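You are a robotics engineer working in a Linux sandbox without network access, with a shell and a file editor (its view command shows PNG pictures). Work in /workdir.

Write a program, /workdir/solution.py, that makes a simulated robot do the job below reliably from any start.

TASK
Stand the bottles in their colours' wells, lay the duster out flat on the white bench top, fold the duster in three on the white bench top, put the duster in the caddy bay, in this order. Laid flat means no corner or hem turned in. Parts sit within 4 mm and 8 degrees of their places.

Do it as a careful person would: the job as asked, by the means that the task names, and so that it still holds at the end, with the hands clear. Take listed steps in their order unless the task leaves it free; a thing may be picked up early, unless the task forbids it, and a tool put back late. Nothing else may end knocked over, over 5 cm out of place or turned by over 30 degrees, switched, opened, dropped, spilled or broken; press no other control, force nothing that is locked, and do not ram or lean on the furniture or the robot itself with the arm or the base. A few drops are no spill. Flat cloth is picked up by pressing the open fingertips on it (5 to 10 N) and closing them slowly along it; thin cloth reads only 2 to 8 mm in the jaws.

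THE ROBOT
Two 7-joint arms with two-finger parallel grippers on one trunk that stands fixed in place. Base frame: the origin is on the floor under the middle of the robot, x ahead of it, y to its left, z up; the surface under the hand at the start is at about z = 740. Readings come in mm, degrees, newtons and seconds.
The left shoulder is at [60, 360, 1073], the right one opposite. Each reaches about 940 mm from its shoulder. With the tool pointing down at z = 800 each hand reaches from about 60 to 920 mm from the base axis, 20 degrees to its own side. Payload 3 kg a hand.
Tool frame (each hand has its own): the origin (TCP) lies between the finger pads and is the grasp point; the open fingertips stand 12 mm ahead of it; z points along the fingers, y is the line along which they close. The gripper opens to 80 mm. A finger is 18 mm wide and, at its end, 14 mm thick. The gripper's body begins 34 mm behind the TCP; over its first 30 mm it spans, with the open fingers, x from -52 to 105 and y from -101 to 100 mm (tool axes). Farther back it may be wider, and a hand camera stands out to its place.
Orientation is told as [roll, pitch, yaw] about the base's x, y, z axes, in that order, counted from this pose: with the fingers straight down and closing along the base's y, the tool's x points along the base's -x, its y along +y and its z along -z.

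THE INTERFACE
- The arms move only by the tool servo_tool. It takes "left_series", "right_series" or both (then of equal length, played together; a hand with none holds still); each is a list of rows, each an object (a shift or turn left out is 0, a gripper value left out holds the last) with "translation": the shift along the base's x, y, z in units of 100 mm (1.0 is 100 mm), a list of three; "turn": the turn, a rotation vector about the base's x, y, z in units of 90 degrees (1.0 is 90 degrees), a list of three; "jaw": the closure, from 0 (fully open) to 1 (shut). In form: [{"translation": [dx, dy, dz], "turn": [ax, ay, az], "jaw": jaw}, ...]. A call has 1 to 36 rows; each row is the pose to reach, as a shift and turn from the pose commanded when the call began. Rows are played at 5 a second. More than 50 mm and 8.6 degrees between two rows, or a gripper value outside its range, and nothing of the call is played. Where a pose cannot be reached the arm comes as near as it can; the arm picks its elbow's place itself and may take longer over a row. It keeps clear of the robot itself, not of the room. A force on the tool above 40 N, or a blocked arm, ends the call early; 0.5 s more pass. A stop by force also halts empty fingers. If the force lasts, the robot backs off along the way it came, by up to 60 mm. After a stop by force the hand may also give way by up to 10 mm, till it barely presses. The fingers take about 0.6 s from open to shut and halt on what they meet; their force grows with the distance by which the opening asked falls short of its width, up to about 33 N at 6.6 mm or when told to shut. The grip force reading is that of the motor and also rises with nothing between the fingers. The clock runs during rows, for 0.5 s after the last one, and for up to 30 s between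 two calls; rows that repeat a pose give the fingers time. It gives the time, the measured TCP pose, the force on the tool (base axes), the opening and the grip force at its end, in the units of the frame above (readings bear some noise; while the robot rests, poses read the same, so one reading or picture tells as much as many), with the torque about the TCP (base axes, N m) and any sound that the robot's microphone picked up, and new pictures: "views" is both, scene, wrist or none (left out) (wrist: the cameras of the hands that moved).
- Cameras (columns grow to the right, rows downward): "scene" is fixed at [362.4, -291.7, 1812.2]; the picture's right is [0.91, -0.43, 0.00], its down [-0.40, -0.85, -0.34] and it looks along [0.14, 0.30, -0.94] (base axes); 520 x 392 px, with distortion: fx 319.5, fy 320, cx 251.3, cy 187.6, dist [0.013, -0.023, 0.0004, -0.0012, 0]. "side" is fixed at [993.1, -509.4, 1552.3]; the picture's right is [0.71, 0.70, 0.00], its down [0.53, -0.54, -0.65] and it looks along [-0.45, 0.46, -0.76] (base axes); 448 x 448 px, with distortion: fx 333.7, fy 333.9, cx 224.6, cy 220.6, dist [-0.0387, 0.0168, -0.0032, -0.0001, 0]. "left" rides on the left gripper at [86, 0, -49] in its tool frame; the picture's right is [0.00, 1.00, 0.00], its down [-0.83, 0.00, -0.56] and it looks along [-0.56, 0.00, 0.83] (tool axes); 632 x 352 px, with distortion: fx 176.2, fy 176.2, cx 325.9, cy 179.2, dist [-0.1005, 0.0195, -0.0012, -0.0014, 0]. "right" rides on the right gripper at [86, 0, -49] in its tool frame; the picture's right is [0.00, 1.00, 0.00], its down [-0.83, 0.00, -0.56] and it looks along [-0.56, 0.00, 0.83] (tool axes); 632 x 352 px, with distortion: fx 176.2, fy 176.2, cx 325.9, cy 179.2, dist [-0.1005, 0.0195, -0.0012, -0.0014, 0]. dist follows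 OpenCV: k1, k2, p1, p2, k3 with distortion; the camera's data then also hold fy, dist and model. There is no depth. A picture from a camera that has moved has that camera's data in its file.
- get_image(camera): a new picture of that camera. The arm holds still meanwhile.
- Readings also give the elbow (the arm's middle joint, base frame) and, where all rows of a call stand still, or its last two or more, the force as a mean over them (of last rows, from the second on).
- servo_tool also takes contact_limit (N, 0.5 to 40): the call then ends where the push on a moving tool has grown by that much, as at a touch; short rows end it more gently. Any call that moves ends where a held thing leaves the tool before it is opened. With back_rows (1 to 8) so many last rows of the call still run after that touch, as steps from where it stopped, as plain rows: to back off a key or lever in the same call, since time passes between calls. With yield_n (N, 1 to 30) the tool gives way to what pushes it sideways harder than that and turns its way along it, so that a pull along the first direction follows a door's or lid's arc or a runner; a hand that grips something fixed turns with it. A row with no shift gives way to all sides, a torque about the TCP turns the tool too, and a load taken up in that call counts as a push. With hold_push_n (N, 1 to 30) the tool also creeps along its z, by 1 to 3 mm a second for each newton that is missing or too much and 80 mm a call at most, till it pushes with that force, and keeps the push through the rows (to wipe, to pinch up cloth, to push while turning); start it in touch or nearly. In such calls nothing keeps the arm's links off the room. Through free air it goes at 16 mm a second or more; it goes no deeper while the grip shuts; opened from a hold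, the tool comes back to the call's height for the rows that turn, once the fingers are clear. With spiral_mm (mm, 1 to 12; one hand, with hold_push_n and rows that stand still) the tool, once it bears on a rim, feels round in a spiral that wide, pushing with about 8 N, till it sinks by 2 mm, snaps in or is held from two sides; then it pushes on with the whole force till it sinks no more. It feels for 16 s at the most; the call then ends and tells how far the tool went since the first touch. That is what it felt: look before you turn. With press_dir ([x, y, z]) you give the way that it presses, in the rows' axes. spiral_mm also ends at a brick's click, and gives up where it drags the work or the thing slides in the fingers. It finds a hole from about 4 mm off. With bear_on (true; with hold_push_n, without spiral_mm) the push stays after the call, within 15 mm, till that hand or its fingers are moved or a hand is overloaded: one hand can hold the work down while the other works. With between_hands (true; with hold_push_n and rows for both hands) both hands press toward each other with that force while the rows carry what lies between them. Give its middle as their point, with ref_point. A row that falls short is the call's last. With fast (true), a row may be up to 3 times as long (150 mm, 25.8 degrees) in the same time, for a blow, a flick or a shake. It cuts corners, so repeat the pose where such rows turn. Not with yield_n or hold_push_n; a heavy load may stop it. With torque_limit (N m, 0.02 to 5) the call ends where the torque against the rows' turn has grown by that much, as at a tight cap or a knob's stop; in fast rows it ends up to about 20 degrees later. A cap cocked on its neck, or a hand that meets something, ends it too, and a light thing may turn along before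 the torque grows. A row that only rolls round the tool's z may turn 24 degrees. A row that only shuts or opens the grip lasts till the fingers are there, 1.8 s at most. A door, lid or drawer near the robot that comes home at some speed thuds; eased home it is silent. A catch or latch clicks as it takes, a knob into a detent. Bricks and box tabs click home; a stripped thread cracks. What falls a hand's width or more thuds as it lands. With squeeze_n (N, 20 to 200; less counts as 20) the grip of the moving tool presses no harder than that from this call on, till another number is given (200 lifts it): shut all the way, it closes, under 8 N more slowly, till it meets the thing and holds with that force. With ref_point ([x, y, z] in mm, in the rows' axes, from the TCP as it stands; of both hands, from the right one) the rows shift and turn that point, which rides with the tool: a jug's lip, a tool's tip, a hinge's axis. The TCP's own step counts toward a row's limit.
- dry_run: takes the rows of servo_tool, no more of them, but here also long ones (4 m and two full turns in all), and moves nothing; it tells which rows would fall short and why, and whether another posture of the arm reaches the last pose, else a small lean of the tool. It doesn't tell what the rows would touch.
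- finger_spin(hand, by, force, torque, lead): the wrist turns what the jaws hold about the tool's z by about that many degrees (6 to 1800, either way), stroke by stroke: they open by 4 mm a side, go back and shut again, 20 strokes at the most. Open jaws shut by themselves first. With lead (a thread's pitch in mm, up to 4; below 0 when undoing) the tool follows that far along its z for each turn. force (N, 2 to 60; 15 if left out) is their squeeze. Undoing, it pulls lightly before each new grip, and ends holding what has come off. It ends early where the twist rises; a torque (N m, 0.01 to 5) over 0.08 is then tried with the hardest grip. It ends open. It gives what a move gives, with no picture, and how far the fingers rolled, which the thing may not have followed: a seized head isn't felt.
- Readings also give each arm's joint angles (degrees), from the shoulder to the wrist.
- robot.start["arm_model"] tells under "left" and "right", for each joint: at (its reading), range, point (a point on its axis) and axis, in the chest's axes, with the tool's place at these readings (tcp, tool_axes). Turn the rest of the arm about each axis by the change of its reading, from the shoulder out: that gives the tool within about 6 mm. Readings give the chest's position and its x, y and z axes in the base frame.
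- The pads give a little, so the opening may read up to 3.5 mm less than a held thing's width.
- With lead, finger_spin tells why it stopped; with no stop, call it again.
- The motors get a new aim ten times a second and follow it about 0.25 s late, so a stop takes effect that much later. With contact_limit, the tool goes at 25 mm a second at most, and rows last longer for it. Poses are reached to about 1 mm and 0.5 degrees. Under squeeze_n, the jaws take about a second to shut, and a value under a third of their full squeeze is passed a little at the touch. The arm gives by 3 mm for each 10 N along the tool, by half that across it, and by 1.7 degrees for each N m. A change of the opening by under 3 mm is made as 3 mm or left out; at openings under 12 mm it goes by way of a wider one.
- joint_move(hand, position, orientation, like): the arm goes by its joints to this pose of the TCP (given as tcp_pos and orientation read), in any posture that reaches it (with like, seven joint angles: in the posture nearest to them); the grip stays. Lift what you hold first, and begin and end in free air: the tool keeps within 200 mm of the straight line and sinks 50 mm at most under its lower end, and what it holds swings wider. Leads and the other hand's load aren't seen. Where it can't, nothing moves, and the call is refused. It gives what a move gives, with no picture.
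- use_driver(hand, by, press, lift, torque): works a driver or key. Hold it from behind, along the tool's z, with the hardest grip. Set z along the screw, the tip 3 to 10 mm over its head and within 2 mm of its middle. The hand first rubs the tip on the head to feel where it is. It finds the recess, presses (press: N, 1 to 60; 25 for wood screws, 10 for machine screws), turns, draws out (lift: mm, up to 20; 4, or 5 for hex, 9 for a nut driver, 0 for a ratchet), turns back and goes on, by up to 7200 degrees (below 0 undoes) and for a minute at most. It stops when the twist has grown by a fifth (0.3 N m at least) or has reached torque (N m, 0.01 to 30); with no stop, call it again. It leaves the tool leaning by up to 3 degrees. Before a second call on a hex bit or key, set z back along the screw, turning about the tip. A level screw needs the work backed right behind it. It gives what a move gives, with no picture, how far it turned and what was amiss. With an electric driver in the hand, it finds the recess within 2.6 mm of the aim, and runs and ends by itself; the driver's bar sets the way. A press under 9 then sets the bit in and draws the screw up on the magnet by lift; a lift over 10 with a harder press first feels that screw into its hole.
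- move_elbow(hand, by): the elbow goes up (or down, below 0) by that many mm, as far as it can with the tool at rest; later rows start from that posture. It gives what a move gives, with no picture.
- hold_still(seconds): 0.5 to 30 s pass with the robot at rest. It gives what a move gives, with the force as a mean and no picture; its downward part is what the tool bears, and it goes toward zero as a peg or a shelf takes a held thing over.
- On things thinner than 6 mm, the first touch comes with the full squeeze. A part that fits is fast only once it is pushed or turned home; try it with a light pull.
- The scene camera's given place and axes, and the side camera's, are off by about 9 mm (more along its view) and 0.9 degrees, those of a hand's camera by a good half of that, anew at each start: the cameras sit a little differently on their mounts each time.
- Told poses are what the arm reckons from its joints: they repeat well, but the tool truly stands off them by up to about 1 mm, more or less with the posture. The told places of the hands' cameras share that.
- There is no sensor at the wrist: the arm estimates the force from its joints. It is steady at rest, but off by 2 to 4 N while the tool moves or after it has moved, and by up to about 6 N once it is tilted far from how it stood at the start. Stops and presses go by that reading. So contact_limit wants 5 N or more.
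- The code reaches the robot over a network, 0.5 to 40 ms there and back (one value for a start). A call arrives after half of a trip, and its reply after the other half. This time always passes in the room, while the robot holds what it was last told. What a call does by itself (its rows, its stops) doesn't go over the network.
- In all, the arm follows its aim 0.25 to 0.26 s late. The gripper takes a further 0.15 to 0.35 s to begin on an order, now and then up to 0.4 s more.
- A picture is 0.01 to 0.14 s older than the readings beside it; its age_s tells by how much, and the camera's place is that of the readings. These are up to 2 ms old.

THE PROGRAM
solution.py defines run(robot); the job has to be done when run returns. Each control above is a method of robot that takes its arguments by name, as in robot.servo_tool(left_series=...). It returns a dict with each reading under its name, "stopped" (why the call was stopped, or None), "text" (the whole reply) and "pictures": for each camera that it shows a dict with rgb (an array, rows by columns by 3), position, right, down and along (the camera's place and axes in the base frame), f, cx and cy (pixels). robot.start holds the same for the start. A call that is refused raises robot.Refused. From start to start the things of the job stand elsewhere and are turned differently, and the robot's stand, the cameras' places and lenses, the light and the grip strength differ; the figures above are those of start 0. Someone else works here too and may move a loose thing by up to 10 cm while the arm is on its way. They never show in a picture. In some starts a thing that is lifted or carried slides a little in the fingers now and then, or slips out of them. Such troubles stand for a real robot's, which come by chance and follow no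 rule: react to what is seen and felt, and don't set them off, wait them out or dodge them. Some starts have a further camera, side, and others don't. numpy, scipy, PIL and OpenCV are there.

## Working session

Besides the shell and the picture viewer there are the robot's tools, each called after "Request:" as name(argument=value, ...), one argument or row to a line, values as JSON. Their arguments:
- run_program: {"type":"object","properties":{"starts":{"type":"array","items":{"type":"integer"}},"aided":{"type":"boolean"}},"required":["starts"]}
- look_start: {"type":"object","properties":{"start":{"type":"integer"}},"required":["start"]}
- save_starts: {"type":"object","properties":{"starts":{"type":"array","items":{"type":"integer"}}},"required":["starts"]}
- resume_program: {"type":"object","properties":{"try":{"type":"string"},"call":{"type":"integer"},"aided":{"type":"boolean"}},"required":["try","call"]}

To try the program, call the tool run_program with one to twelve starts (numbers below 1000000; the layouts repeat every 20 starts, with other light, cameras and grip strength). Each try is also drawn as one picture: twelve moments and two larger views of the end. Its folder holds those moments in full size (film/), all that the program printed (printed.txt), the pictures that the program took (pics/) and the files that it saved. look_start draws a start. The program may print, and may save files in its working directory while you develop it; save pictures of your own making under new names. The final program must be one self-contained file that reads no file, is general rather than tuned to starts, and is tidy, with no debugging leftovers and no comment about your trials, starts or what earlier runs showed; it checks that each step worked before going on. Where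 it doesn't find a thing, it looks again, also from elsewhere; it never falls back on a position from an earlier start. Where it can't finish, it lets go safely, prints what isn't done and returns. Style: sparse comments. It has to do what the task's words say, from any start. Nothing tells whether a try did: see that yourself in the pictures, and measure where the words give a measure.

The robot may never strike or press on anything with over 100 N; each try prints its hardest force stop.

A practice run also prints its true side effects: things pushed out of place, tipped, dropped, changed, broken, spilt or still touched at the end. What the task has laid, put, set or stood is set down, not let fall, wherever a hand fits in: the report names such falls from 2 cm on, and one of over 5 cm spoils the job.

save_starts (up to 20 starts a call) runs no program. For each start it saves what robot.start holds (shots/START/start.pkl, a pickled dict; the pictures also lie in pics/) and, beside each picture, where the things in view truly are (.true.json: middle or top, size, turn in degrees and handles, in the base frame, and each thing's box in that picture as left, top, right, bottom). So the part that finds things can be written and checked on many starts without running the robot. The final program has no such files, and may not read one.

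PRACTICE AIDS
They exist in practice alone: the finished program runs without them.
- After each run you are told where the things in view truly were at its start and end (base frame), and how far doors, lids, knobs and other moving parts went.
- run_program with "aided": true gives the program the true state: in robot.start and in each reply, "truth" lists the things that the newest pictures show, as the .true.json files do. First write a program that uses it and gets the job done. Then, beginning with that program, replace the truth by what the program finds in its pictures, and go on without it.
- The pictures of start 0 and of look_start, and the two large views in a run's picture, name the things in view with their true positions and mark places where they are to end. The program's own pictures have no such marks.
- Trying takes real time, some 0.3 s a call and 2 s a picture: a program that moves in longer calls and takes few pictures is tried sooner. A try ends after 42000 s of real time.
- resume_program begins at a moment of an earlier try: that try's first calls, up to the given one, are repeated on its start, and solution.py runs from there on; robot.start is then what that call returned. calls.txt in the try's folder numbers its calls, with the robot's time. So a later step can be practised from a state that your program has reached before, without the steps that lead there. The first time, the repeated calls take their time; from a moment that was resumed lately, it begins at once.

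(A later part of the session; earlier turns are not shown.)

View /workdir/v/a.png

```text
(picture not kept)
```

```bash
cd /workdir && ls && wc -l src/*.py && cat build.sh && cat src/a_motion.py
```

```text
build.sh
crop.py
dev
geo0.py
lg.sh
mont.py
pics
runs
shots
show.py
solution.py
src
src_033
start0
v
  167 src/a_motion.py
  391 src/b_vision.py
  156 src/base0.py
  119 src/c_cloth.py
  117 src/d_bench.py
   92 src/debug.py
  301 src/e_bottles.py
   13 src/exp.py
  371 src/f_duster.py
   12 src/run_all.py
   10 src/run_bottles.py
    8 src/run_x.py
   16 src/z_run.py
 1773 total
#!/bin/bash
cd /workdir; cat src/[a-z]_*.py > solution.py
for f in "$@"; do cat src/$f.py >> solution.py; done
python -m pyflakes solution.py 2>/dev/null | head; python -c "import ast;ast.parse(open('solution.py').read())"; wc -l solution.py
"""Stands the bottles in their wells, lays the duster flat, folds it in three and puts it in the caddy bay.

A pose is (x, y, z, yaw, pitch, roll) of a tool point in the base frame, in mm and degrees.
"""
import contextlib
import itertools

import cv2
import numpy as np
from scipy import ndimage
from scipy.optimize import least_squares
from scipy.sparse.csgraph import dijkstra
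from scipy.spatial.transform import Rotation

HANDS = ('left', 'right')
OTHER = {'left': 'right', 'right': 'left'}
SHOULDER = {'left': np.array([60.0, 360.0]), 'right': np.array([60.0, -360.0])}
MIDDLE_YAW = {'left': -50.0, 'right': 75.0}
PARK = {'left': [430, 460, 1080, 0, 0, 0], 'right': [430, -440, 1080, 0, 0, 0]}
POSTURE = [0, -30, 0, 145, 0, 65, 0]
PADS = np.array([[1.0, -44.8, 1.1], [1.0, 44.8, 1.1]])
HAND_OUTLINE = np.array([(x, side * y) for x, y in ((-52, 25), (-32, 100), (32, 100), (105, 30)) for side in (-1, 1)])
UP = np.array([0.0, 0.0, 1.0, 0.0, 0.0, 0.0])
BENCH = 740.0
HOVER_Z, TRAVEL_Z = BENCH + 188, BENCH + 340

HUES = {'red': 4, 'yellow': 45, 'green': 132, 'blue': 221}
SATURATIONS = {'red': 0.68, 'yellow': 0.78, 'green': 0.46, 'blue': 0.6}
# Bottle sections: bottom height and radius, top height and radius, whether coloured.
BOTTLE = ((0.5, 22.4, 48, 22.6, 1), (48, 23.0, 98, 23.0, 0), (98, 22.6, 104, 22.6, 1), (104, 22.6, 118, 11.5, 1),
          (118, 11.0, 127, 11.0, 1), (126.8, 13.7, 143, 13.7, 0), (143, 6.0, 156, 6.0, 0))
BOTTLE_RADIUS, CAP_HEIGHT = 23.0, 131.0
STANDING, LYING = (20, 20, 0, 0, 0), (30, 30, 20, 40, 30)
CADDY_HALF, CADDY_TOP, CADDY_FLOOR = np.array([160.0, 112.5]), 794.0, 744.0
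WELL_RADIUS, WELL_PITCH, WELL_ROW = 31.5, 77.3, -73.5
BAY_ROW, BAY_HALF = 37.0, np.array([155.0, 70.0])
DUSTER_LENGTH, DUSTER_WIDTH, PINCH = 270.0, 243.0, 30.0


class Failed(Exception):
    """A step that cannot be finished."""


class Retry(Exception):
    """A move did not go as planned: let go, look again and start the step anew."""


def unit(v):
    return np.asarray(v, float) / max(np.linalg.norm(v), 1e-9)


def heading(v):
    return np.degrees(np.arctan2(v[1], v[0]))


def toward(degrees):
    return np.array([np.cos(np.radians(degrees)), np.sin(np.radians(degrees))])


def across(v):
    return np.array([-v[1], v[0]])


def at_height(xy, z):
    xy = np.asarray(xy, float)
    return np.concatenate([xy[..., :2], np.full(xy.shape[:-1] + (1,), z)], -1)


def pose(xy, z, yaw=0.0, pitch=0.0, roll=0.0):
    return np.array([xy[0], xy[1], z, yaw, pitch, roll], float)


def tool_axes(p):
    return Rotation.from_euler('ZYX', p[3:], degrees=True).as_matrix() @ np.diag([-1.0, 1.0, -1.0])


def wrist_yaw(hand, yaw):
    return (yaw - MIDDLE_YAW[hand] + 180) % 360 - 180 + MIDDLE_YAW[hand]


def nearest_hands(xy):
    return sorted(HANDS, key=lambda hand: np.linalg.norm(xy[:2] - SHOULDER[hand]))


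class Arms:
    """Moves the hands through poses and keeps the latest readings."""

    def __init__(self, robot):
        self.robot, self.now = robot, robot.start

    def pose(self, hand):
        roll, pitch, yaw = self.now[hand + '_orientation']
        return np.array([*self.now[hand + '_tcp_pos'], wrist_yaw(hand, yaw), pitch, roll], float)

    def raised(self, hand, z):
        p = self.pose(hand)
        return pose(p, z, *p[3:])

    def width(self, hand):
        return self.now[hand + '_gripper_width']

    def force(self, hand):
        return np.array(self.now[hand + '_contact_force'], float)

    def series(self, hand, poses, opening=None):
        start = self.pose(hand)
        jaw = {} if opening is None else {'jaw': 1 - opening / 80}
        turns = [Rotation.from_matrix(tool_axes(p) @ tool_axes(start).T).as_rotvec(degrees=True) for p in poses]
        return [{'translation': ((p[:3] - start[:3]) / 100).tolist(), 'turn': (turn / 90).tolist(), **jaw}
                for p, turn in zip(poses, turns)]

    def subdivide(self, ways, step, turn):
        """Rows (row, hand, pose) that take the hands through their waypoints together."""
        marks = np.array([[self.pose(hand), *np.atleast_2d(way)] for hand, way in ways.items()]).swapaxes(0, 1)
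        rows = []
        for a, b, limit in zip(marks, marks[1:], np.broadcast_to(step, len(marks) - 1)):
            shift, swing = np.linalg.norm((b - a).reshape(-1, 2, 3), axis=2).max(0)
            rows += list(np.linspace(a, b, 1 + int(np.ceil(max(shift / limit, swing / turn, 0.1))))[1:])
        return np.array(rows)

    def reaches(self, ways):
        rows = self.subdivide(ways, 250, 45)
        series = {hand + '_series': self.series(hand, rows[:, k]) for k, hand in enumerate(ways)}
        try:
            return not any('short' in key for key in self.robot.dry_run(**series))
        except self.robot.Refused:
            return False

    def move(self, ways, step=45.0, turn=7.5, opening=None, rest=0, views='none', **options):
        """Plays the waypoints of one or both hands; tells whether they got to the end."""
        rows = self.subdivide(ways, step, turn)
        rows = np.concatenate([rows] + [rows[-1:]] * rest)
        while len(rows):
            small_turn = np.abs(rows[:36, :, 3:] - rows[0, :, 3:]).sum(2).max(1) < 160
            part, rows = np.split(rows, [int(np.cumprod(small_turn).sum())])
            series = {hand + '_series': self.series(hand, part[:, k], opening) for k, hand in enumerate(ways)}
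            self.now = self.robot.servo_tool(**series, views='none' if len(rows) else views, **options)
            missed = max(np.linalg.norm(self.pose(hand)[:3] - part[-1, k, :3]) for k, hand in enumerate(ways))
            if self.now['stopped'] or missed > (4.5 if any('out of reach' in key for key in self.now) else 15):
                return False
        return True

    def stay(self, hands, rows=1, opening=None, **options):
        row = {} if opening is None else {'jaw': 1 - opening / 80}
        self.now = self.robot.servo_tool(**{hand + '_series': [row] * rows for hand in hands}, **options)

    def twisted(self, hand):
        return abs(self.now[hand + '_joint angles'][2]) > 50

    def park(self, *hands):
        """Takes the hands out of the way, and the arms back to an upright posture."""
        def away(hand):
            return np.abs(self.pose(hand) - PARK[hand]).max() > 10

        def eased(hand):
            here = self.pose(hand)
            outward = here[:2] - SHOULDER[hand]
            shift = np.clip(500 - np.linalg.norm(outward), -100, 100) * unit(outward)
            return [pose(here[:2] + shift, z, here[3]) for z in (max(here[2], HOVER_Z), 1030)]

        ways = {hand: [self.raised(hand, max(self.pose(hand)[2], 1030)), PARK[hand]] for hand in hands if away(hand)}
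        if ways and not self.move(ways):
            self.move({hand: eased(hand) for hand in ways})
        for hand in hands:
            if self.pose(hand)[2] > 950 and (away(hand) or self.twisted(hand)):
                with contextlib.suppress(self.robot.Refused):
                    self.now = self.robot.joint_move(hand=hand, position=PARK[hand][:3], orientation=[0, 0, 0], like=POSTURE)
```

```bash
cd /workdir && cat src/f_duster.py
```

```text
class DusterWork:
    """Lays the duster out by two corners, folds its near and far thirds in, and lays the strip in the bay."""

    # A pinch's way in a fold: run, share of any further run, height and lean. It opens at the third point.
    FOLD = ((24, 0, 60, 0), (66, 0.5, 73, 20), (108, 1, 56, 35), (151, 1, 61, 35), (151, 1, 90, 0))

    def __init__(self, arms, bench):
        self.arms, self.bench = arms, bench
        self.near = self.duster = self.span = self.depth = None

    def run(self):
        self.near = WORKSPACE.xy[self.bench.cloth].mean(0) if self.bench.cloth.any() else self.spot()
        for _ in range(5):
            self.lay_flat()
            with contextlib.suppress(Retry):
                for thirds in (3, 2, 1):
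                    self.advance(thirds)
                return
        raise Failed('the duster did not stay folded')

    def advance(self, thirds):
        """Makes the next fold or stows the strip; tries again for as long as a miss leaves the duster as it was."""
        for missed in range(4):
            try:
                if thirds == 1:
                    self.stow(missed)
                    return
                self.fold(3 - thirds, missed)
            except Retry:
                self.let_go()
            self.look()
            if self.folded_to(thirds - 1):
                return
            if self.thirds() != thirds:
                break
        raise Retry

    def thirds(self):
        """How many thirds of its depth the duster covers; None if it is no such oblong."""
        duster = self.duster
        for thirds, filled in ((1, 0.8), (2, 0.87), (3, 0.92)):
            width, length = sorted((self.span, thirds * self.depth / 3))
            if (-15 < duster.width - width < 30 and -25 < duster.length - length < 40
                    and duster.area > filled * duster.length * duster.width):
                return thirds
        return None

    def folded_to(self, thirds):
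        return self.thirds() == thirds and self.duster.flap((1 if thirds == 2 else -1, 0)) > 0.22 * self.depth

    def spot(self):
        """The middle of the place where the duster is laid out, with room round it for the hands."""
        bench, xy, free = self.bench, WORKSPACE.xy, self.bench.obstacles(70)
        rooms = [xy[..., 0] - bench.edge - 150, bench.caddy.distance(xy) - 260]
        rooms += [WORKSPACE.read(free, xy + (185, y)) for y in (-150, -50, 50, 150)]
        rooms += [np.linalg.norm(xy + (-117, y) - SHOULDER[hand], axis=-1) - 280 for hand, y in zip(HANDS, (115, -115))]
        cost = np.linalg.norm(xy - (480, 0), axis=-1) - 20 * np.minimum(np.min(rooms, 0), 25)
        return xy.reshape(-1, 2)[cost.argmin()]

    def look(self):
        arms, bench = self.arms, self.bench
        for shift in (0, 0, 60, -50, 0):
            hand, side = ('right', 1) if np.linalg.norm(self.near - SHOULDER['right']) < 700 else ('left', -1)
            arms.park(OTHER[hand], *[hand] * arms.twisted(hand))
            over = pose(self.near + (0, 55 * side), 965, 90 * side, 20)
            views = bench.look({hand: [arms.raised(hand, max(arms.pose(hand)[2], HOVER_Z)), over]}, opening=80)
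            if arms.pose(hand)[2] < HOVER_Z - 10:
                arms.park(hand)
                continue
            try:
                self.duster = Duster(views, self.near, bench.caddy)
            except Retry:
                bench.survey(shift)
                self.near = WORKSPACE.xy[bench.cloth].mean(0) if bench.cloth.any() else self.near
                continue
            off, self.near = np.linalg.norm(self.duster.middle - self.near), self.duster.middle
            if off < 35:
                return self.duster
        raise Failed('the duster was not found')

    def grips(self, a, b, inset):
        """The ways to take a side by both ends: for each hand its corner, the way along the side and its pose."""
        duster = self.duster
        for ends in sorted(itertools.permutations(((a, 1), (b, -1))), key=lambda e: duster.outline[e[1][0]] @ (0.07, 1)):
            holds = [duster.hold(index, way, inset) for index, way in ends]
            places = [pose(xy, BENCH + 14, wrist_yaw(hand, yaw)) for hand, (xy, yaw) in zip(HANDS, holds)]
            apart = (places[0] - places[1])[:2]
            if np.linalg.norm(apart) > 125 and apart[1] > -40 and all(map(self.has_room, places)):
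                yield {hand: (*end, place) for hand, end, place in zip(HANDS, ends, places)}

    def has_room(self, place):
        body = place[:2] + HAND_OUTLINE @ tool_axes(place)[:2, :2].T
        return (place[0] > self.bench.edge + 25 and self.bench.caddy.distance(body).min() > 10
                and WORKSPACE.read(self.bench.obstacles(70), body).min() > -22)

    def can_take(self, grips, onward):
        return self.arms.reaches({hand: [place + 140 * UP, place, *onward[hand]] for hand, (_, _, place) in grips.items()})

    def take(self, grips, inset):
        ways = {hand: [place + 140 * UP, place + 70 * UP] for hand, (_, _, place) in grips.items()}
        places = {}
        for view, (hand, (index, way, place)) in zip(self.bench.look(ways, opening=PINCH), grips.items()):
            close = Duster([view], place[:2], self.bench.caddy)
            gaps = np.linalg.norm(close.outline[close.corners] - self.duster.outline[index], axis=1)
            if not len(gaps) or gaps.min() > 35:
                raise Retry
            xy = close.hold(close.corners[gaps.argmin()], way, inset)[0] if gaps.min() < 8 else place
            places[hand] = pose(xy, *place[2:])
        self.pinch(places)
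        return places

    def press(self, places, push):
        arms = self.arms
        if not arms.move({hand: [place + 45 * UP, place + 8 * UP] for hand, place in places.items()}, step=(30, 8)):
            raise Retry
        for _ in range(4):
            arms.stay(places, 6, hold_push_n=push)
            if all(arms.force(hand)[2] > push - 2 for hand in places):
                break

    def pinch(self, places):
        self.press(places, 8)
        self.arms.stay(places, opening=0, squeeze_n=40)
        self.carry({hand: self.arms.pose(hand) + 12 * UP for hand in places}, step=6)

    def carry(self, ways, **options):
        if not self.arms.move(ways, **options) or not all(map(self.holds, ways)):
            raise Retry

    def holds(self, hand):
        return 1.2 < self.arms.width(hand) < 25

    def release(self, hands, opening=40):
        self.arms.stay(hands, opening=opening)
        self.arms.move({hand: self.arms.pose(hand) + 60 * UP for hand in hands}, step=12)

    def let_go(self):
        """Lays down what is still held, over the bench, and takes the hands off it and apart."""
        arms = self.arms
        held = {hand: arms.pose(hand) for hand in HANDS if self.holds(hand)}
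        if held:
            middle, shift = np.mean(list(held.values()), 0), np.zeros(2)
            if middle[2] > BENCH + 120:
                off = self.spot() - middle[:2]
                shift = off + (90 * np.sign(off[0]), -np.clip(off[1], -130, 130))
            arms.move({hand: [p + pose((0, shift[1]), 0), pose(p[:2] + shift, min(p[2], BENCH + 30), p[3])]
                       for hand, p in held.items()}, step=15)
        if low := [hand for hand in HANDS if hand in held or arms.pose(hand)[2] < BENCH + 120]:
            self.release(low)
        if arms.pose('left')[1] - arms.pose('right')[1] < 140:
            arms.move({hand: arms.pose(hand) + pose((0, y), 30) for hand, y in zip(HANDS, (70, -70))}, step=20)

    def abreast(self, span, sense, *points):
        return {hand: [pose(self.spot() + (sense * x, side * span / 2), BENCH + z, -90 * side) for x, z in points]
                for hand, side in zip(HANDS, (1, -1))}

    def hoist(self, places, sense, top):
        """Ways that lift a held side and turn it crosswise with the hands at a steady distance."""
        start = np.array([places[hand] for hand in HANDS]) + 50 * UP
        side = (start[0] - start[1])[:2]
        span, askew = np.linalg.norm(side) - 3, heading(-across(side))
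        goal = np.concatenate(list(self.abreast(span, sense, top).values()))
        rows = [start]
        for turned, moved in ((0.35, 0.1), (0.7, 0.4), (1, 1)):
            row = start + turned * (goal - start)
            middle = (start + moved * (goal - start)).mean(0)[:2]
            row[:, :2] = middle + np.outer((1, -1), span / 2 * toward(90 + (1 - turned) * askew))
            rows.append(row)
        return dict(zip(HANDS, np.swapaxes(rows, 0, 1)))

    def spread(self, a, b, inset, overturn):
        """Lifts the duster by the ends of one side, draws that taut and trails it down; tells whether it could."""
        arms, top = self.arms, (-180, 280)

        def apart():
            return np.linalg.norm((arms.pose('left') - arms.pose('right'))[:3])

        for grips in self.grips(a, b, inset):
            sense = grips['left' if overturn else 'right'][1]
            if self.can_take(grips, self.hoist({hand: grip[2] for hand, grip in grips.items()}, sense, top)):
                break
        else:
            return False
        places = self.take(grips, inset)
        self.near = self.spot()
        self.carry(self.hoist(places, sense, top), step=(20, 25, 25, 25), rest=2)
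        taut = not arms.move(self.abreast(DUSTER_LENGTH - 32, sense, top), step=1.5, contact_limit=5)
        self.carry(self.abreast(apart() - 5 * taut, sense, top, (65, 55), (105, 32)), step=(5, 18, 12))
        self.release(HANDS, PINCH)
        return True

    def drag(self, ends, inset):
        """Draws the duster by one of these corners toward where that would lie when laid out; tells whether it could."""
        arms, duster, spot = self.arms, self.duster, self.spot()
        for index, way in sorted(ends, key=lambda end: duster.outline[end[0]] @ (duster.middle - spot - (60, 0))):
            xy, yaw = duster.hold(index, way, inset)
            outward = unit(xy - duster.middle)
            target = spot + np.clip(170 * outward, -115, 115)
            for hand in nearest_hands(xy):
                arms.park(OTHER[hand])
                for turn in sorted((wrist_yaw(hand, yaw), wrist_yaw(hand, yaw + 180)), key=abs):
                    place, goal = pose(xy, BENCH + 14, turn), pose(target, BENCH + 30, turn)
                    if self.has_room(place) and arms.reaches({hand: [place + 140 * UP, place, goal]}):
                        arms.move({hand: place + 140 * UP}, opening=PINCH)
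                        self.pinch({hand: place})
                        self.carry({hand: goal}, step=15)
                        self.release([hand], PINCH)
                        self.near = target - 110 * outward
                        return True
        return False

    def hang_out(self):
        """Lifts the duster near a corner, also out of the bay, lets it hang and trails it down in the open."""
        arms, bench, duster, spot = self.arms, self.bench, self.duster, self.spot()
        caddy, xy = bench.caddy, duster.grid.xy
        in_bay = (BAY_HALF - np.abs(caddy.local(xy) - (0, BAY_ROW))).min(-1)
        room = np.min([ndimage.distance_transform_edt(duster.mask), xy[..., 0] - bench.edge - 25,
                       np.maximum(in_bay - 35, caddy.distance(xy) - 45),
                       np.linalg.norm(xy - SHOULDER['right'], axis=-1) - 285], 0)
        score = 20 * np.minimum(room, 18) - np.linalg.norm(xy - duster.likeliest_corner(), axis=-1)
        xy = xy.reshape(-1, 2)[np.where(duster.mask, score, -np.inf).argmax()]
        hand = nearest_hands(xy)[0]
        place = pose(xy, bench.floor(xy) + 19, heading(-caddy.axes[1]) if caddy.distance(xy) < 120 else 0)
        arms.park(OTHER[hand])
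        arms.move({hand: place + 200 * UP}, opening=PINCH)
        self.pinch({hand: place})
        self.near = spot
        way = [pose(spot + (0, y), BENCH + z) for y, z in ((-130, 360), (-130, 310), (150, 35))]
        self.carry({hand: [place + 340 * UP, *way]}, step=20)
        self.release([hand], PINCH)

    def smooth(self):
        """Strokes each diagonal out to its length; then each hand wipes over its corner while the other holds."""
        arms = self.arms
        tips = np.array([self.duster.corner(index, skip=15)[0] for index in self.duster.corners])
        for pair in sorted((tips[::2], tips[1::2]), key=lambda pair: -np.linalg.norm(pair[0] - pair[1])):
            ends = pair[np.argsort(-pair[:, 1])]
            lacking = np.hypot(DUSTER_LENGTH, DUSTER_WIDTH) - np.linalg.norm(ends[0] - ends[1])
            stroke = min(lacking / 2 + 3, 25)
            outward = {hand: pose(unit(a - b), 0) for hand, a, b in zip(HANDS, ends, ends[::-1])}
            places = {hand: pose(tip, BENCH + 14, wrist_yaw(hand, heading(-outward[hand]))) - 45 * outward[hand]
                      for hand, tip in zip(HANDS, ends)}
            arms.move({hand: place + 90 * UP for hand, place in places.items()}, opening=0)
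            self.press(places, 4)
            if stroke > 2:
                arms.move({hand: arms.pose(hand) + stroke * outward[hand] for hand in HANDS}, step=2, hold_push_n=4)
            for hand in HANDS:
                wipe = ((0, 4), (55, 4), (55, 30), (0, 30), (0, 6), (0, 0))
                arms.move({hand: [arms.pose(hand) + run * outward[hand] + rise * UP for run, rise in wipe]},
                          step=(2, 5, 15, 30, 12, 2))
            arms.move({hand: arms.pose(hand) + 90 * UP for hand in HANDS}, step=15)

    def in_place(self):
        duster = self.duster
        return (len(duster.corners) == 4 and duster.openness() > 0.6 and np.abs(duster.long_axis).min() < 0.3
                and np.abs(duster.middle - self.spot()).max() < 70 and duster.outline[:, 0].min() > self.bench.edge + 10
                and self.bench.caddy.distance(duster.outline).min() > 108)

    def lay_flat(self):
        smoothed = doubted = missed = plain = stuck = openness = 0
        dragged = False
        for _ in range(30):
            duster = self.look()
            stuck = stuck + 1 if abs(duster.openness() - openness) < 0.04 and openness < 0.7 else 0
            creased, openness = sum(map(len, duster.creases())), duster.openness()
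            try:
                if self.in_place() and openness > (0.93 if creased else 0.85):
                    open_enough = openness > (np.inf, 0.97, 0.96, 0.93)[smoothed]
                    flat = open_enough and creased <= 40 * doubted and (smoothed == 3 or not duster.blunt_corners())
                    if flat:
                        crosswise = abs(duster.long_axis[1]) > 0.7
                        self.span, self.depth = (DUSTER_LENGTH, DUSTER_WIDTH)[::1 if crosswise else -1]
                        if self.plan_fold(0, 4) and self.plan_fold(1, 4):
                            return
                    elif smoothed < (1 if creased else 3):
                        smoothed += 1
                        self.smooth()
                        continue
                    doubted += open_enough and not flat
                smoothed, inset, sides = 0, (8 if openness < 0.8 else 3) + 3 * (missed % 4), duster.sides()
                for score, a, b in sides[:6] * (stuck < 4):
                    overturn = duster.turned_under(a, b) or plain > 2 or stuck
                    if (dragged or self.in_place() or score > sides[0][0] - 0.3) and self.spread(a, b, inset, overturn):
                        dragged, plain = False, 0 if overturn else plain + 1
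                        break
                else:
                    dragged = not dragged and stuck < 4 and any(
                        self.drag(((a, 1), (b, -1)), inset) for _, a, b in sides[:3])
                    if not dragged:
                        self.hang_out()
                        openness = 0
                missed = 0
            except Retry:
                missed += 1
                self.let_go()
        raise Failed('the duster could not be laid flat')

    def plan_fold(self, stage, inset):
        """The grips for the first or second fold, and each hand's way counted from its grip; or None."""
        duster, sense = self.duster, 1 - 2 * stage
        a, b = (duster.corners[(duster.outline[duster.corners] @ (sense, side * sense)).argmin()] for side in (-1, 1))
        inward = across(unit(duster.outline[b] - duster.outline[a]))
        further = 0.75 * (self.depth - DUSTER_WIDTH) + 10 * stage - 2 * (inset - 4)
        for grips in self.grips(a, b, inset):
            ways = {hand: np.array([pose((run + share * further) * inward, z - 14, 0, 0, -way * lean)
                                    for run, share, z, lean in self.FOLD]) for hand, (_, way, _) in grips.items()}
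            if self.can_take(grips, {hand: grips[hand][2] + way for hand, way in ways.items()}):
                return grips, ways
        return None

    def fold(self, stage, missed):
        arms, inset = self.arms, 4 + missed
        if not (plan := self.plan_fold(stage, inset)):
            raise Retry
        grips, ways = plan
        places = self.take(grips, inset)
        if min(map(arms.width, HANDS)) < 2.75 and missed < 2:
            raise Retry
        self.carry({hand: places[hand] + way[:3] for hand, way in ways.items()}, step=9)
        arms.stay(HANDS, opening=50)
        arms.move({hand: places[hand] + way[3:] for hand, way in ways.items()}, step=8)
        self.near = self.near + unit(ways['left'][0, :2]) * self.depth / 6

    def look_into_bay(self):
        arms, caddy = self.arms, self.bench.caddy
        if not arms.move({'right': arms.raised('right', 990)}):
            arms.park('right')
        views = [self.bench.look({'right': pose(caddy.place(local), 990, 0, pitch)}, opening=80)[0]
                 for local, pitch in (((-20, 110), 10), ((140, 10), 30))]
        caddy.follow(views)
        return views

    def stow(self, missed):
        arms, caddy, hand = self.arms, self.bench.caddy, 'right'
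        self.look_into_bay()
        duster = self.look()
        if caddy.distance(duster.outline).min() < 35:
            raise Retry
        along = duster.long_axis * np.sign(duster.long_axis[1])
        place = pose(duster.middle - (self.span / 2 - 14 - 4 * missed) * along, BENCH + 19, heading(along) - 90)
        arms.move({hand: place + 140 * UP}, opening=50)
        self.pinch({hand: place})
        yaw, end = heading(-caddy.axes[1]), 30 - self.span / 2
        # Close to its shoulder the arm needs the wrist leaning outward.
        lean = np.clip((np.linalg.norm(caddy.place((end, BAY_ROW)) - SHOULDER[hand]) - 303) / 3.6, -13, 0)
        way = [pose(caddy.place((x, BAY_ROW + 5)), BENCH + z, yaw, 0, roll)
               for x, z, roll in ((120, 330, 0), (120, 280, 0), (end + 28, 60, lean), (end, 32, lean))]
        self.carry({hand: [pose(duster.middle, BENCH + 330, place[3]), way[0]]}, step=20, rest=3)
        self.near = caddy.place((0, BAY_ROW))
        self.carry({hand: way[1:]}, step=12)
        self.release([hand])
        self.centre()

    def centre(self):
        """Slides the folded duster to the middle of the bay under the fingertips."""
        arms, caddy, hand = self.arms, self.bench.caddy, 'right'
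        for nudges in itertools.count():
            duster = self.duster = Duster(self.look_into_bay(), self.near, caddy, CADDY_FLOOR + 10)
            if self.thirds() != 1 or (np.abs(caddy.local(duster.outline) - (0, BAY_ROW)) > BAY_HALF + 8).any():
                raise Retry
            shift = caddy.place((0, BAY_ROW)) - duster.middle
            turn = (heading(caddy.axes[0]) - heading(duster.long_axis) + 90) % 180 - 90
            if nudges == 3 or (np.linalg.norm(shift) < 3 and abs(turn) < 4):
                return
            place = pose(duster.middle, CADDY_FLOOR + 23 - nudges, heading(-caddy.axes[1]) - turn / 2, -10)
            arms.move({hand: [place + 200 * UP, place + 30 * UP]}, opening=80)
            arms.move({hand: place}, step=4, contact_limit=8)
            arms.move({hand: arms.pose(hand) + pose(shift, 0, turn)}, step=2, turn=1.5, rest=1)
            arms.move({hand: arms.pose(hand) + 60 * UP}, step=12)
```

```bash
cd /workdir && cat src/c_cloth.py src/d_bench.py src/z_run.py
```

```text
def cloth_mask(views, grid, caddy, z=BENCH + 4):
    """The largest red patch on the bench or in the bay on which the views agree."""
    layers = np.array([view.sample(view.colour('red'), at_height(grid.xy, z)) for view in views])
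    seen = np.isfinite(layers).any(0)
    red = seen & (np.nan_to_num(layers, nan=1).min(0) > 0.5)
    red &= (caddy.distance(grid.xy) > 200) | (caddy.local(grid.xy)[..., 1] > BAY_ROW - BAY_HALF[1])
    labels, count = ndimage.label(ndimage.binary_opening(red))
    sizes = np.bincount(labels.ravel())[1:] * grid.cell ** 2
    if not count or sizes.max() < 3500:
        return np.zeros_like(red)
    return ndimage.binary_fill_holes(labels == 1 + sizes.argmax())


def without_notches(mask, span):
    closed = mask.astype(np.uint8)
    for angle in range(0, 180, 9):
        stroke = np.zeros((span + 1,) * 2, np.uint8)
        cv2.line(stroke, *(np.round(span / 2 * (1 + side * toward(angle))).astype(int) for side in (-1, 1)), 1)
        closed |= cv2.morphologyEx(mask.astype(np.uint8), cv2.MORPH_CLOSE, stroke | stroke[::-1, ::-1])
    return closed


class Duster:
    """The duster's outline (anticlockwise, a point every millimetre), how much like a hem it is, and its corners."""

    def __init__(self, views, near, caddy, z=BENCH + 3):
        grid = Grid(near - 330, near + 330, 1.0)
        mask = cloth_mask(views, grid, caddy, z)
        if not mask.any():
            raise Retry
        contour = max(cv2.findContours(without_notches(mask, 38), cv2.RETR_EXTERNAL, cv2.CHAIN_APPROX_NONE)[0], key=len)
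        rim = ndimage.gaussian_filter1d(grid.low + contour[:, 0, ::-1], 2, axis=0, mode='wrap')
        run = np.cumsum(np.linalg.norm(rim - np.roll(rim, 1, 0), axis=1))
        self.outline = np.stack([np.interp(np.arange(run[-1]), run, axis, period=run[-1]) for axis in rim.T], 1)
        self.polygon = self.outline.astype(np.float32)
        self.area = cv2.contourArea(self.polygon)

        middle, size, turn = cv2.minAreaRect(self.polygon)
        self.middle, (self.width, self.length) = np.array(middle), sorted(size)
        self.long_axis = toward(turn + 90 * (size[1] > size[0]))

        hue = known_mean([view.sample((view.hue + 180) % 360 + view.hidden, at_height(grid.xy, z)) for view in views])
        self.grid, self.mask = grid, mask
        self.hem_map = ramp(np.nan_to_num(hue - np.median(hue[mask])), 1.5, 3.5) * mask
        self.inward = across((np.roll(self.outline, -3, 0) - np.roll(self.outline, 3, 0)).T).T / 6
        band = self.outline + 2.5 * self.inward
        shown = np.flatnonzero(grid.read(mask, band))
        self.hem = np.interp(np.arange(len(band)), shown, grid.read(self.hem_map, band[shown]), period=len(band))

        ahead = heading((np.roll(self.outline, -20, 0) - self.outline).T)
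        self.bend = bend = (ahead - np.roll(ahead, 20) + 180) % 360 - 180
        self.corners = np.flatnonzero((bend == ndimage.maximum_filter1d(bend, 51, mode='wrap')) & (bend > 35))

    def part(self, start, length):
        return (start + np.arange(0, length, np.sign(length))) % len(self.outline)

    def depth(self, xy):
        return cv2.pointPolygonTest(self.polygon, (float(xy[0]), float(xy[1])), True)

    def corner(self, index, way=1, skip=5):
        """A corner's tip, the way along the side that leaves it anticlockwise (1) or clockwise (-1), and inward."""
        lines = []
        for sense in (way, -way):
            points = self.outline[self.part(index + skip * sense, 28 * sense)]
            lines.append((points.mean(0), unit(points[14:].mean(0) - points[:14].mean(0))))
        along = lines[0][1]
        normals = np.array([across(direction) for _, direction in lines])
        offsets = [(point - self.outline[index]) @ normal for (point, _), normal in zip(lines, normals)]
        tip = self.outline[index] + np.linalg.solve(normals.T @ normals + 0.05 * np.eye(2), offsets @ normals)
        return tip, along, way * across(along)

    def likeliest_corner(self):
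        return self.outline[(ndimage.uniform_filter1d(self.hem, 50, mode='wrap') + self.bend / 150).argmax()]

    def blunt_corners(self):
        return [index for index in self.corners if self.depth(self.corner(index, skip=24)[0]) < -8]

    def hold(self, index, way, inset):
        """Where, and at which yaw, both fingertips stand on the cloth beside a corner, closing across its side."""
        tip, along, inward = self.corner(index, way)
        places = [tip + run * along + (inset + PINCH / 2) * inward for run in range(max(15, 2 * inset), 50, 3)]
        return next((xy for xy in places if self.depth(xy + (PINCH / 2 + 7) * inward) > 9), places[-1]), heading(along)

    def sides(self):
        """Pairs of corners, with a score for being the two ends of one hem, the best first."""
        found = []
        for a, b in itertools.permutations(self.corners, 2):
            length, chord = (b - a) % len(self.outline), np.linalg.norm(self.outline[b] - self.outline[a])
            if 90 < chord < 1.1 * DUSTER_LENGTH and length < len(self.outline) / 2:
                ends = sum(self.hem[self.part(k + 4 * way, 30 * way)].mean() for k in (a, b) for way in (1, -1))
                misfit = max(DUSTER_WIDTH - chord, 0) / 200 + max(length - DUSTER_LENGTH, 0) / 40
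                found.append((4 * self.hem[self.part(a, length)].mean() + ends - misfit, a, b))
        return sorted(found, reverse=True)

    def openness(self):
        return self.area / (DUSTER_LENGTH * DUSTER_WIDTH)

    def creases(self):
        """The stretches of the outline that are a fold rather than hem."""
        labels, count = ndimage.label(ndimage.uniform_filter1d(self.hem, 8, mode='wrap') < 0.3)
        cut_off = [self.part(index - 20, 40) for index in self.blunt_corners()]
        stretches = (np.flatnonzero(labels == k + 1) for k in range(count))
        return [stretch for stretch in stretches if len(stretch) > 28 or np.isin(stretch, cut_off).any()]

    def turned_under(self, a, b):
        """Whether the folds away from this side mostly have their flap, with its hem, hidden underneath."""
        rays = self.outline + np.arange(7, 80)[:, None, None] * self.inward
        inner = ndimage.distance_transform_edt(self.mask) > 8
        on_top = self.grid.read(blur(self.hem_map, 1.5) * inner, rays).max(0) > 0.6
        free = self.part(b, (a - b) % len(self.outline))
        return sum(np.isin(stretch, free).sum() * np.sign(0.5 - on_top[stretch].mean()) for stretch in self.creases()) > 0

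    def flap(self, direction):
        """How far the top layer reaches in this direction from its fold to its hem."""
        rays = self.outline[self.inward @ direction > 0.9] + np.arange(8, 130)[:, None, None] * direction
        ended = (self.grid.read(blur(self.hem_map, 1.5), rays) > 0.5) | ~self.grid.read(self.mask, rays)
        return 8 + np.median(np.cumprod(~ended, 0).sum(0))


class Bench:
    """What has been seen of the bench and the things on it, and the ways between them."""

    SURVEY = (((400, 400, 15), (420, -400, 15)), ((470, 170, 20), (470, -130, 20)),
              ((560, 150, -5), (560, -150, -5)), ((640, 330, 25), (620, -330, 25)))

    def __init__(self, arms):
        self.arms = arms
        self.mounts = {hand: np.zeros(6) for hand in HANDS}
        self.edge = self.caddy = self.leaflet = self.cloth = None
        self.bottles = {}

    def view(self, hand):
        picture = self.arms.now.get('pictures', {}).get(hand)
        if picture is None:
            picture = self.arms.robot.get_image(camera=hand)['pictures'][hand]
        return View(picture, self.arms.pose(hand), self.arms.width(hand), self.mounts[hand])

    def look(self, ways, **options):
        self.arms.move(ways, rest=2, views='wrist', **options)
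        return [self.view(hand) for hand in ways]

    def sweep(self, shift=0):
        arms = self.arms
        arms.move({hand: arms.raised(hand, TRAVEL_Z) for hand in HANDS})
        return [view for stations in self.SURVEY for view in self.look(
            {hand: pose((x + shift, y), TRAVEL_Z, 0, pitch) for hand, (x, y, pitch) in zip(HANDS, stations)}, opening=80)]

    def explore(self):
        """Calibrates the hand cameras on their finger pads and on the wells, and finds everything."""
        for shift in (0, 60, -50):
            views, pads = self.sweep(shift), {}
            for k, hand in enumerate(HANDS):
                pads[hand] = find_pads(views[k::2])
                if pads[hand] is not None:
                    self.mounts[hand] = least_squares(lambda m: mount_error(views[k], pads[hand], m), np.zeros(6)).x
                views[k::2] = [View(view.picture, view.hand_pose, 80, self.mounts[hand]) for view in views[k::2]]
            wells, self.edge = find_wells(views[1::2]), find_edge(views)
            if not any(found is None for found in (wells, self.edge, *pads.values())):
                break
        else:
            raise Failed('the caddy or the edge of the bench was not found')
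        row = np.mean(list(wells.values()), 0)
        close = [self.look({'right': pose(row + offset, HOVER_Z, yaw, pitch)})[0]
                 for offset, yaw, pitch in (((0, 40), 75, 10), ((0, -40), -75, 10), ((50, 0), 0, 25))]
        self.mounts['right'], wells = fit_mount(close, pads['right'], self.mounts['right'], wells)
        self.caddy = Caddy(wells, views[1::2])
        self.take_stock(views)

    def take_stock(self, views):
        self.leaflet = find_leaflet(views, self.edge, self.caddy)
        for colour in HUES:
            in_well = self.in_well(views, colour)
            self.bottles[colour] = in_well if in_well.quality > 0.47 else find_bottle(views, colour)
        self.cloth = cloth_mask(views, WORKSPACE, self.caddy, BENCH + 10)
        if self.bottles['red']:
            self.cloth &= self.bottles['red'].distance(WORKSPACE.xy) > 8

    def in_well(self, views, colour):
        standing = Bottle(colour, at_height(self.caddy.well(colour), CADDY_FLOOR + CAP_HEIGHT))
        return standing.fitted(views, (3, 3, 0, 0, 0))

    def survey(self, shift=0):
        views = self.sweep(shift)
        self.caddy.follow(views[1::2])
        self.take_stock(views)

    def obstacles(self, lift=0, without=None):
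        """For each cell, how far it is from whatever stands higher than lift."""
        grid = WORKSPACE
        blocked = self.cloth.astype(np.uint8) * (lift < 60)
        blocked[-1] = 1
        if self.leaflet is not None:
            beside = unit(self.leaflet[3] - self.leaflet[0]) * np.array([[-25], [-130], [130], [25]])
            cv2.fillConvexPoly(blocked, ((self.leaflet + beside - grid.low) / grid.cell)[:, ::-1].astype(np.int32), 1)
        distances = [grid.cell * (ndimage.distance_transform_edt(blocked == 0) - ndimage.distance_transform_edt(blocked))]
        if lift < 60:
            distances.append(self.caddy.distance(grid.xy))
        distances += [bottle.distance(grid.xy) for bottle in self.bottles.values()
                      if bottle and bottle.colour != without and bottle.cap[2] + 30 > BENCH + lift]
        return np.min(distances, 0)

    def clearance(self, lift=0, without=None):
        return np.minimum(self.obstacles(lift, without), WORKSPACE.xy[..., 0] - self.edge)

    def floor(self, xy):
        return CADDY_FLOOR if self.caddy.distance(xy) == 0 else BENCH

    def free_spot(self, near, room, hands, without=None, reach=740):
        grid = WORKSPACE
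        cost = np.linalg.norm(grid.xy - near, axis=-1) + 20 * np.maximum(room - self.clearance(0, without), 0)
        for hand in hands:
            radius = np.linalg.norm(grid.xy - SHOULDER[hand], axis=-1)
            cost[(radius < 320) | (radius > reach)] = np.inf
        return grid.xy.reshape(-1, 2)[cost.argmin()]

    def route(self, hand, start, goal, clearance):
        """Waypoints of a short way on which a carried bottle touches nothing, or None."""
        grid = WORKSPACE
        nodes = grid.xy[::10, ::10].reshape(-1, 2)
        radius = np.linalg.norm(nodes - SHOULDER[hand], axis=1)
        nodes = np.vstack([start, goal, nodes[(radius > 300) & (radius < 770) & (grid.read(clearance, nodes) > 32)]])
        lengths = np.linalg.norm(nodes[:, None] - nodes, axis=-1)
        first, second = np.nonzero(lengths < 260)
        room = grid.read(clearance, np.linspace(nodes[first], nodes[second], 30))
        costs = np.zeros_like(lengths)
        costs[first, second] = 15 + lengths[first, second] * (1 + (np.maximum(55 - room, 0) / 8) ** 3).mean(0)
        came_from = dijkstra(costs, indices=1, return_predecessors=True)[1]
        chain = [0]
        while came_from[chain[-1]] >= 0:
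            chain.append(came_from[chain[-1]])
        way = nodes[chain]
        trace = np.linspace(way[:-1], way[1:], 60)
        needed = np.minimum(31, grid.read(clearance, start) - 5 + 0.2 * np.linalg.norm(trace - start, axis=-1))
        return way if len(way) > 1 and (grid.read(clearance, trace) >= needed).all() else None


def run(robot):
    arms = Arms(robot)
    bench = Bench(arms)
    work, undone = BottleWork(arms, bench), 'the bottles are not all in their wells, and the duster is not put away'
    try:
        bench.explore()
        work.run()
        work, undone = DusterWork(arms, bench), 'the duster does not lie folded in the bay'
        work.run()
    except Exception as trouble:
        print(f'Not done: {undone} ({trouble or type(trouble).__name__}).')
        with contextlib.suppress(robot.Refused):
            work.let_go()
    arms.park(*HANDS)
```

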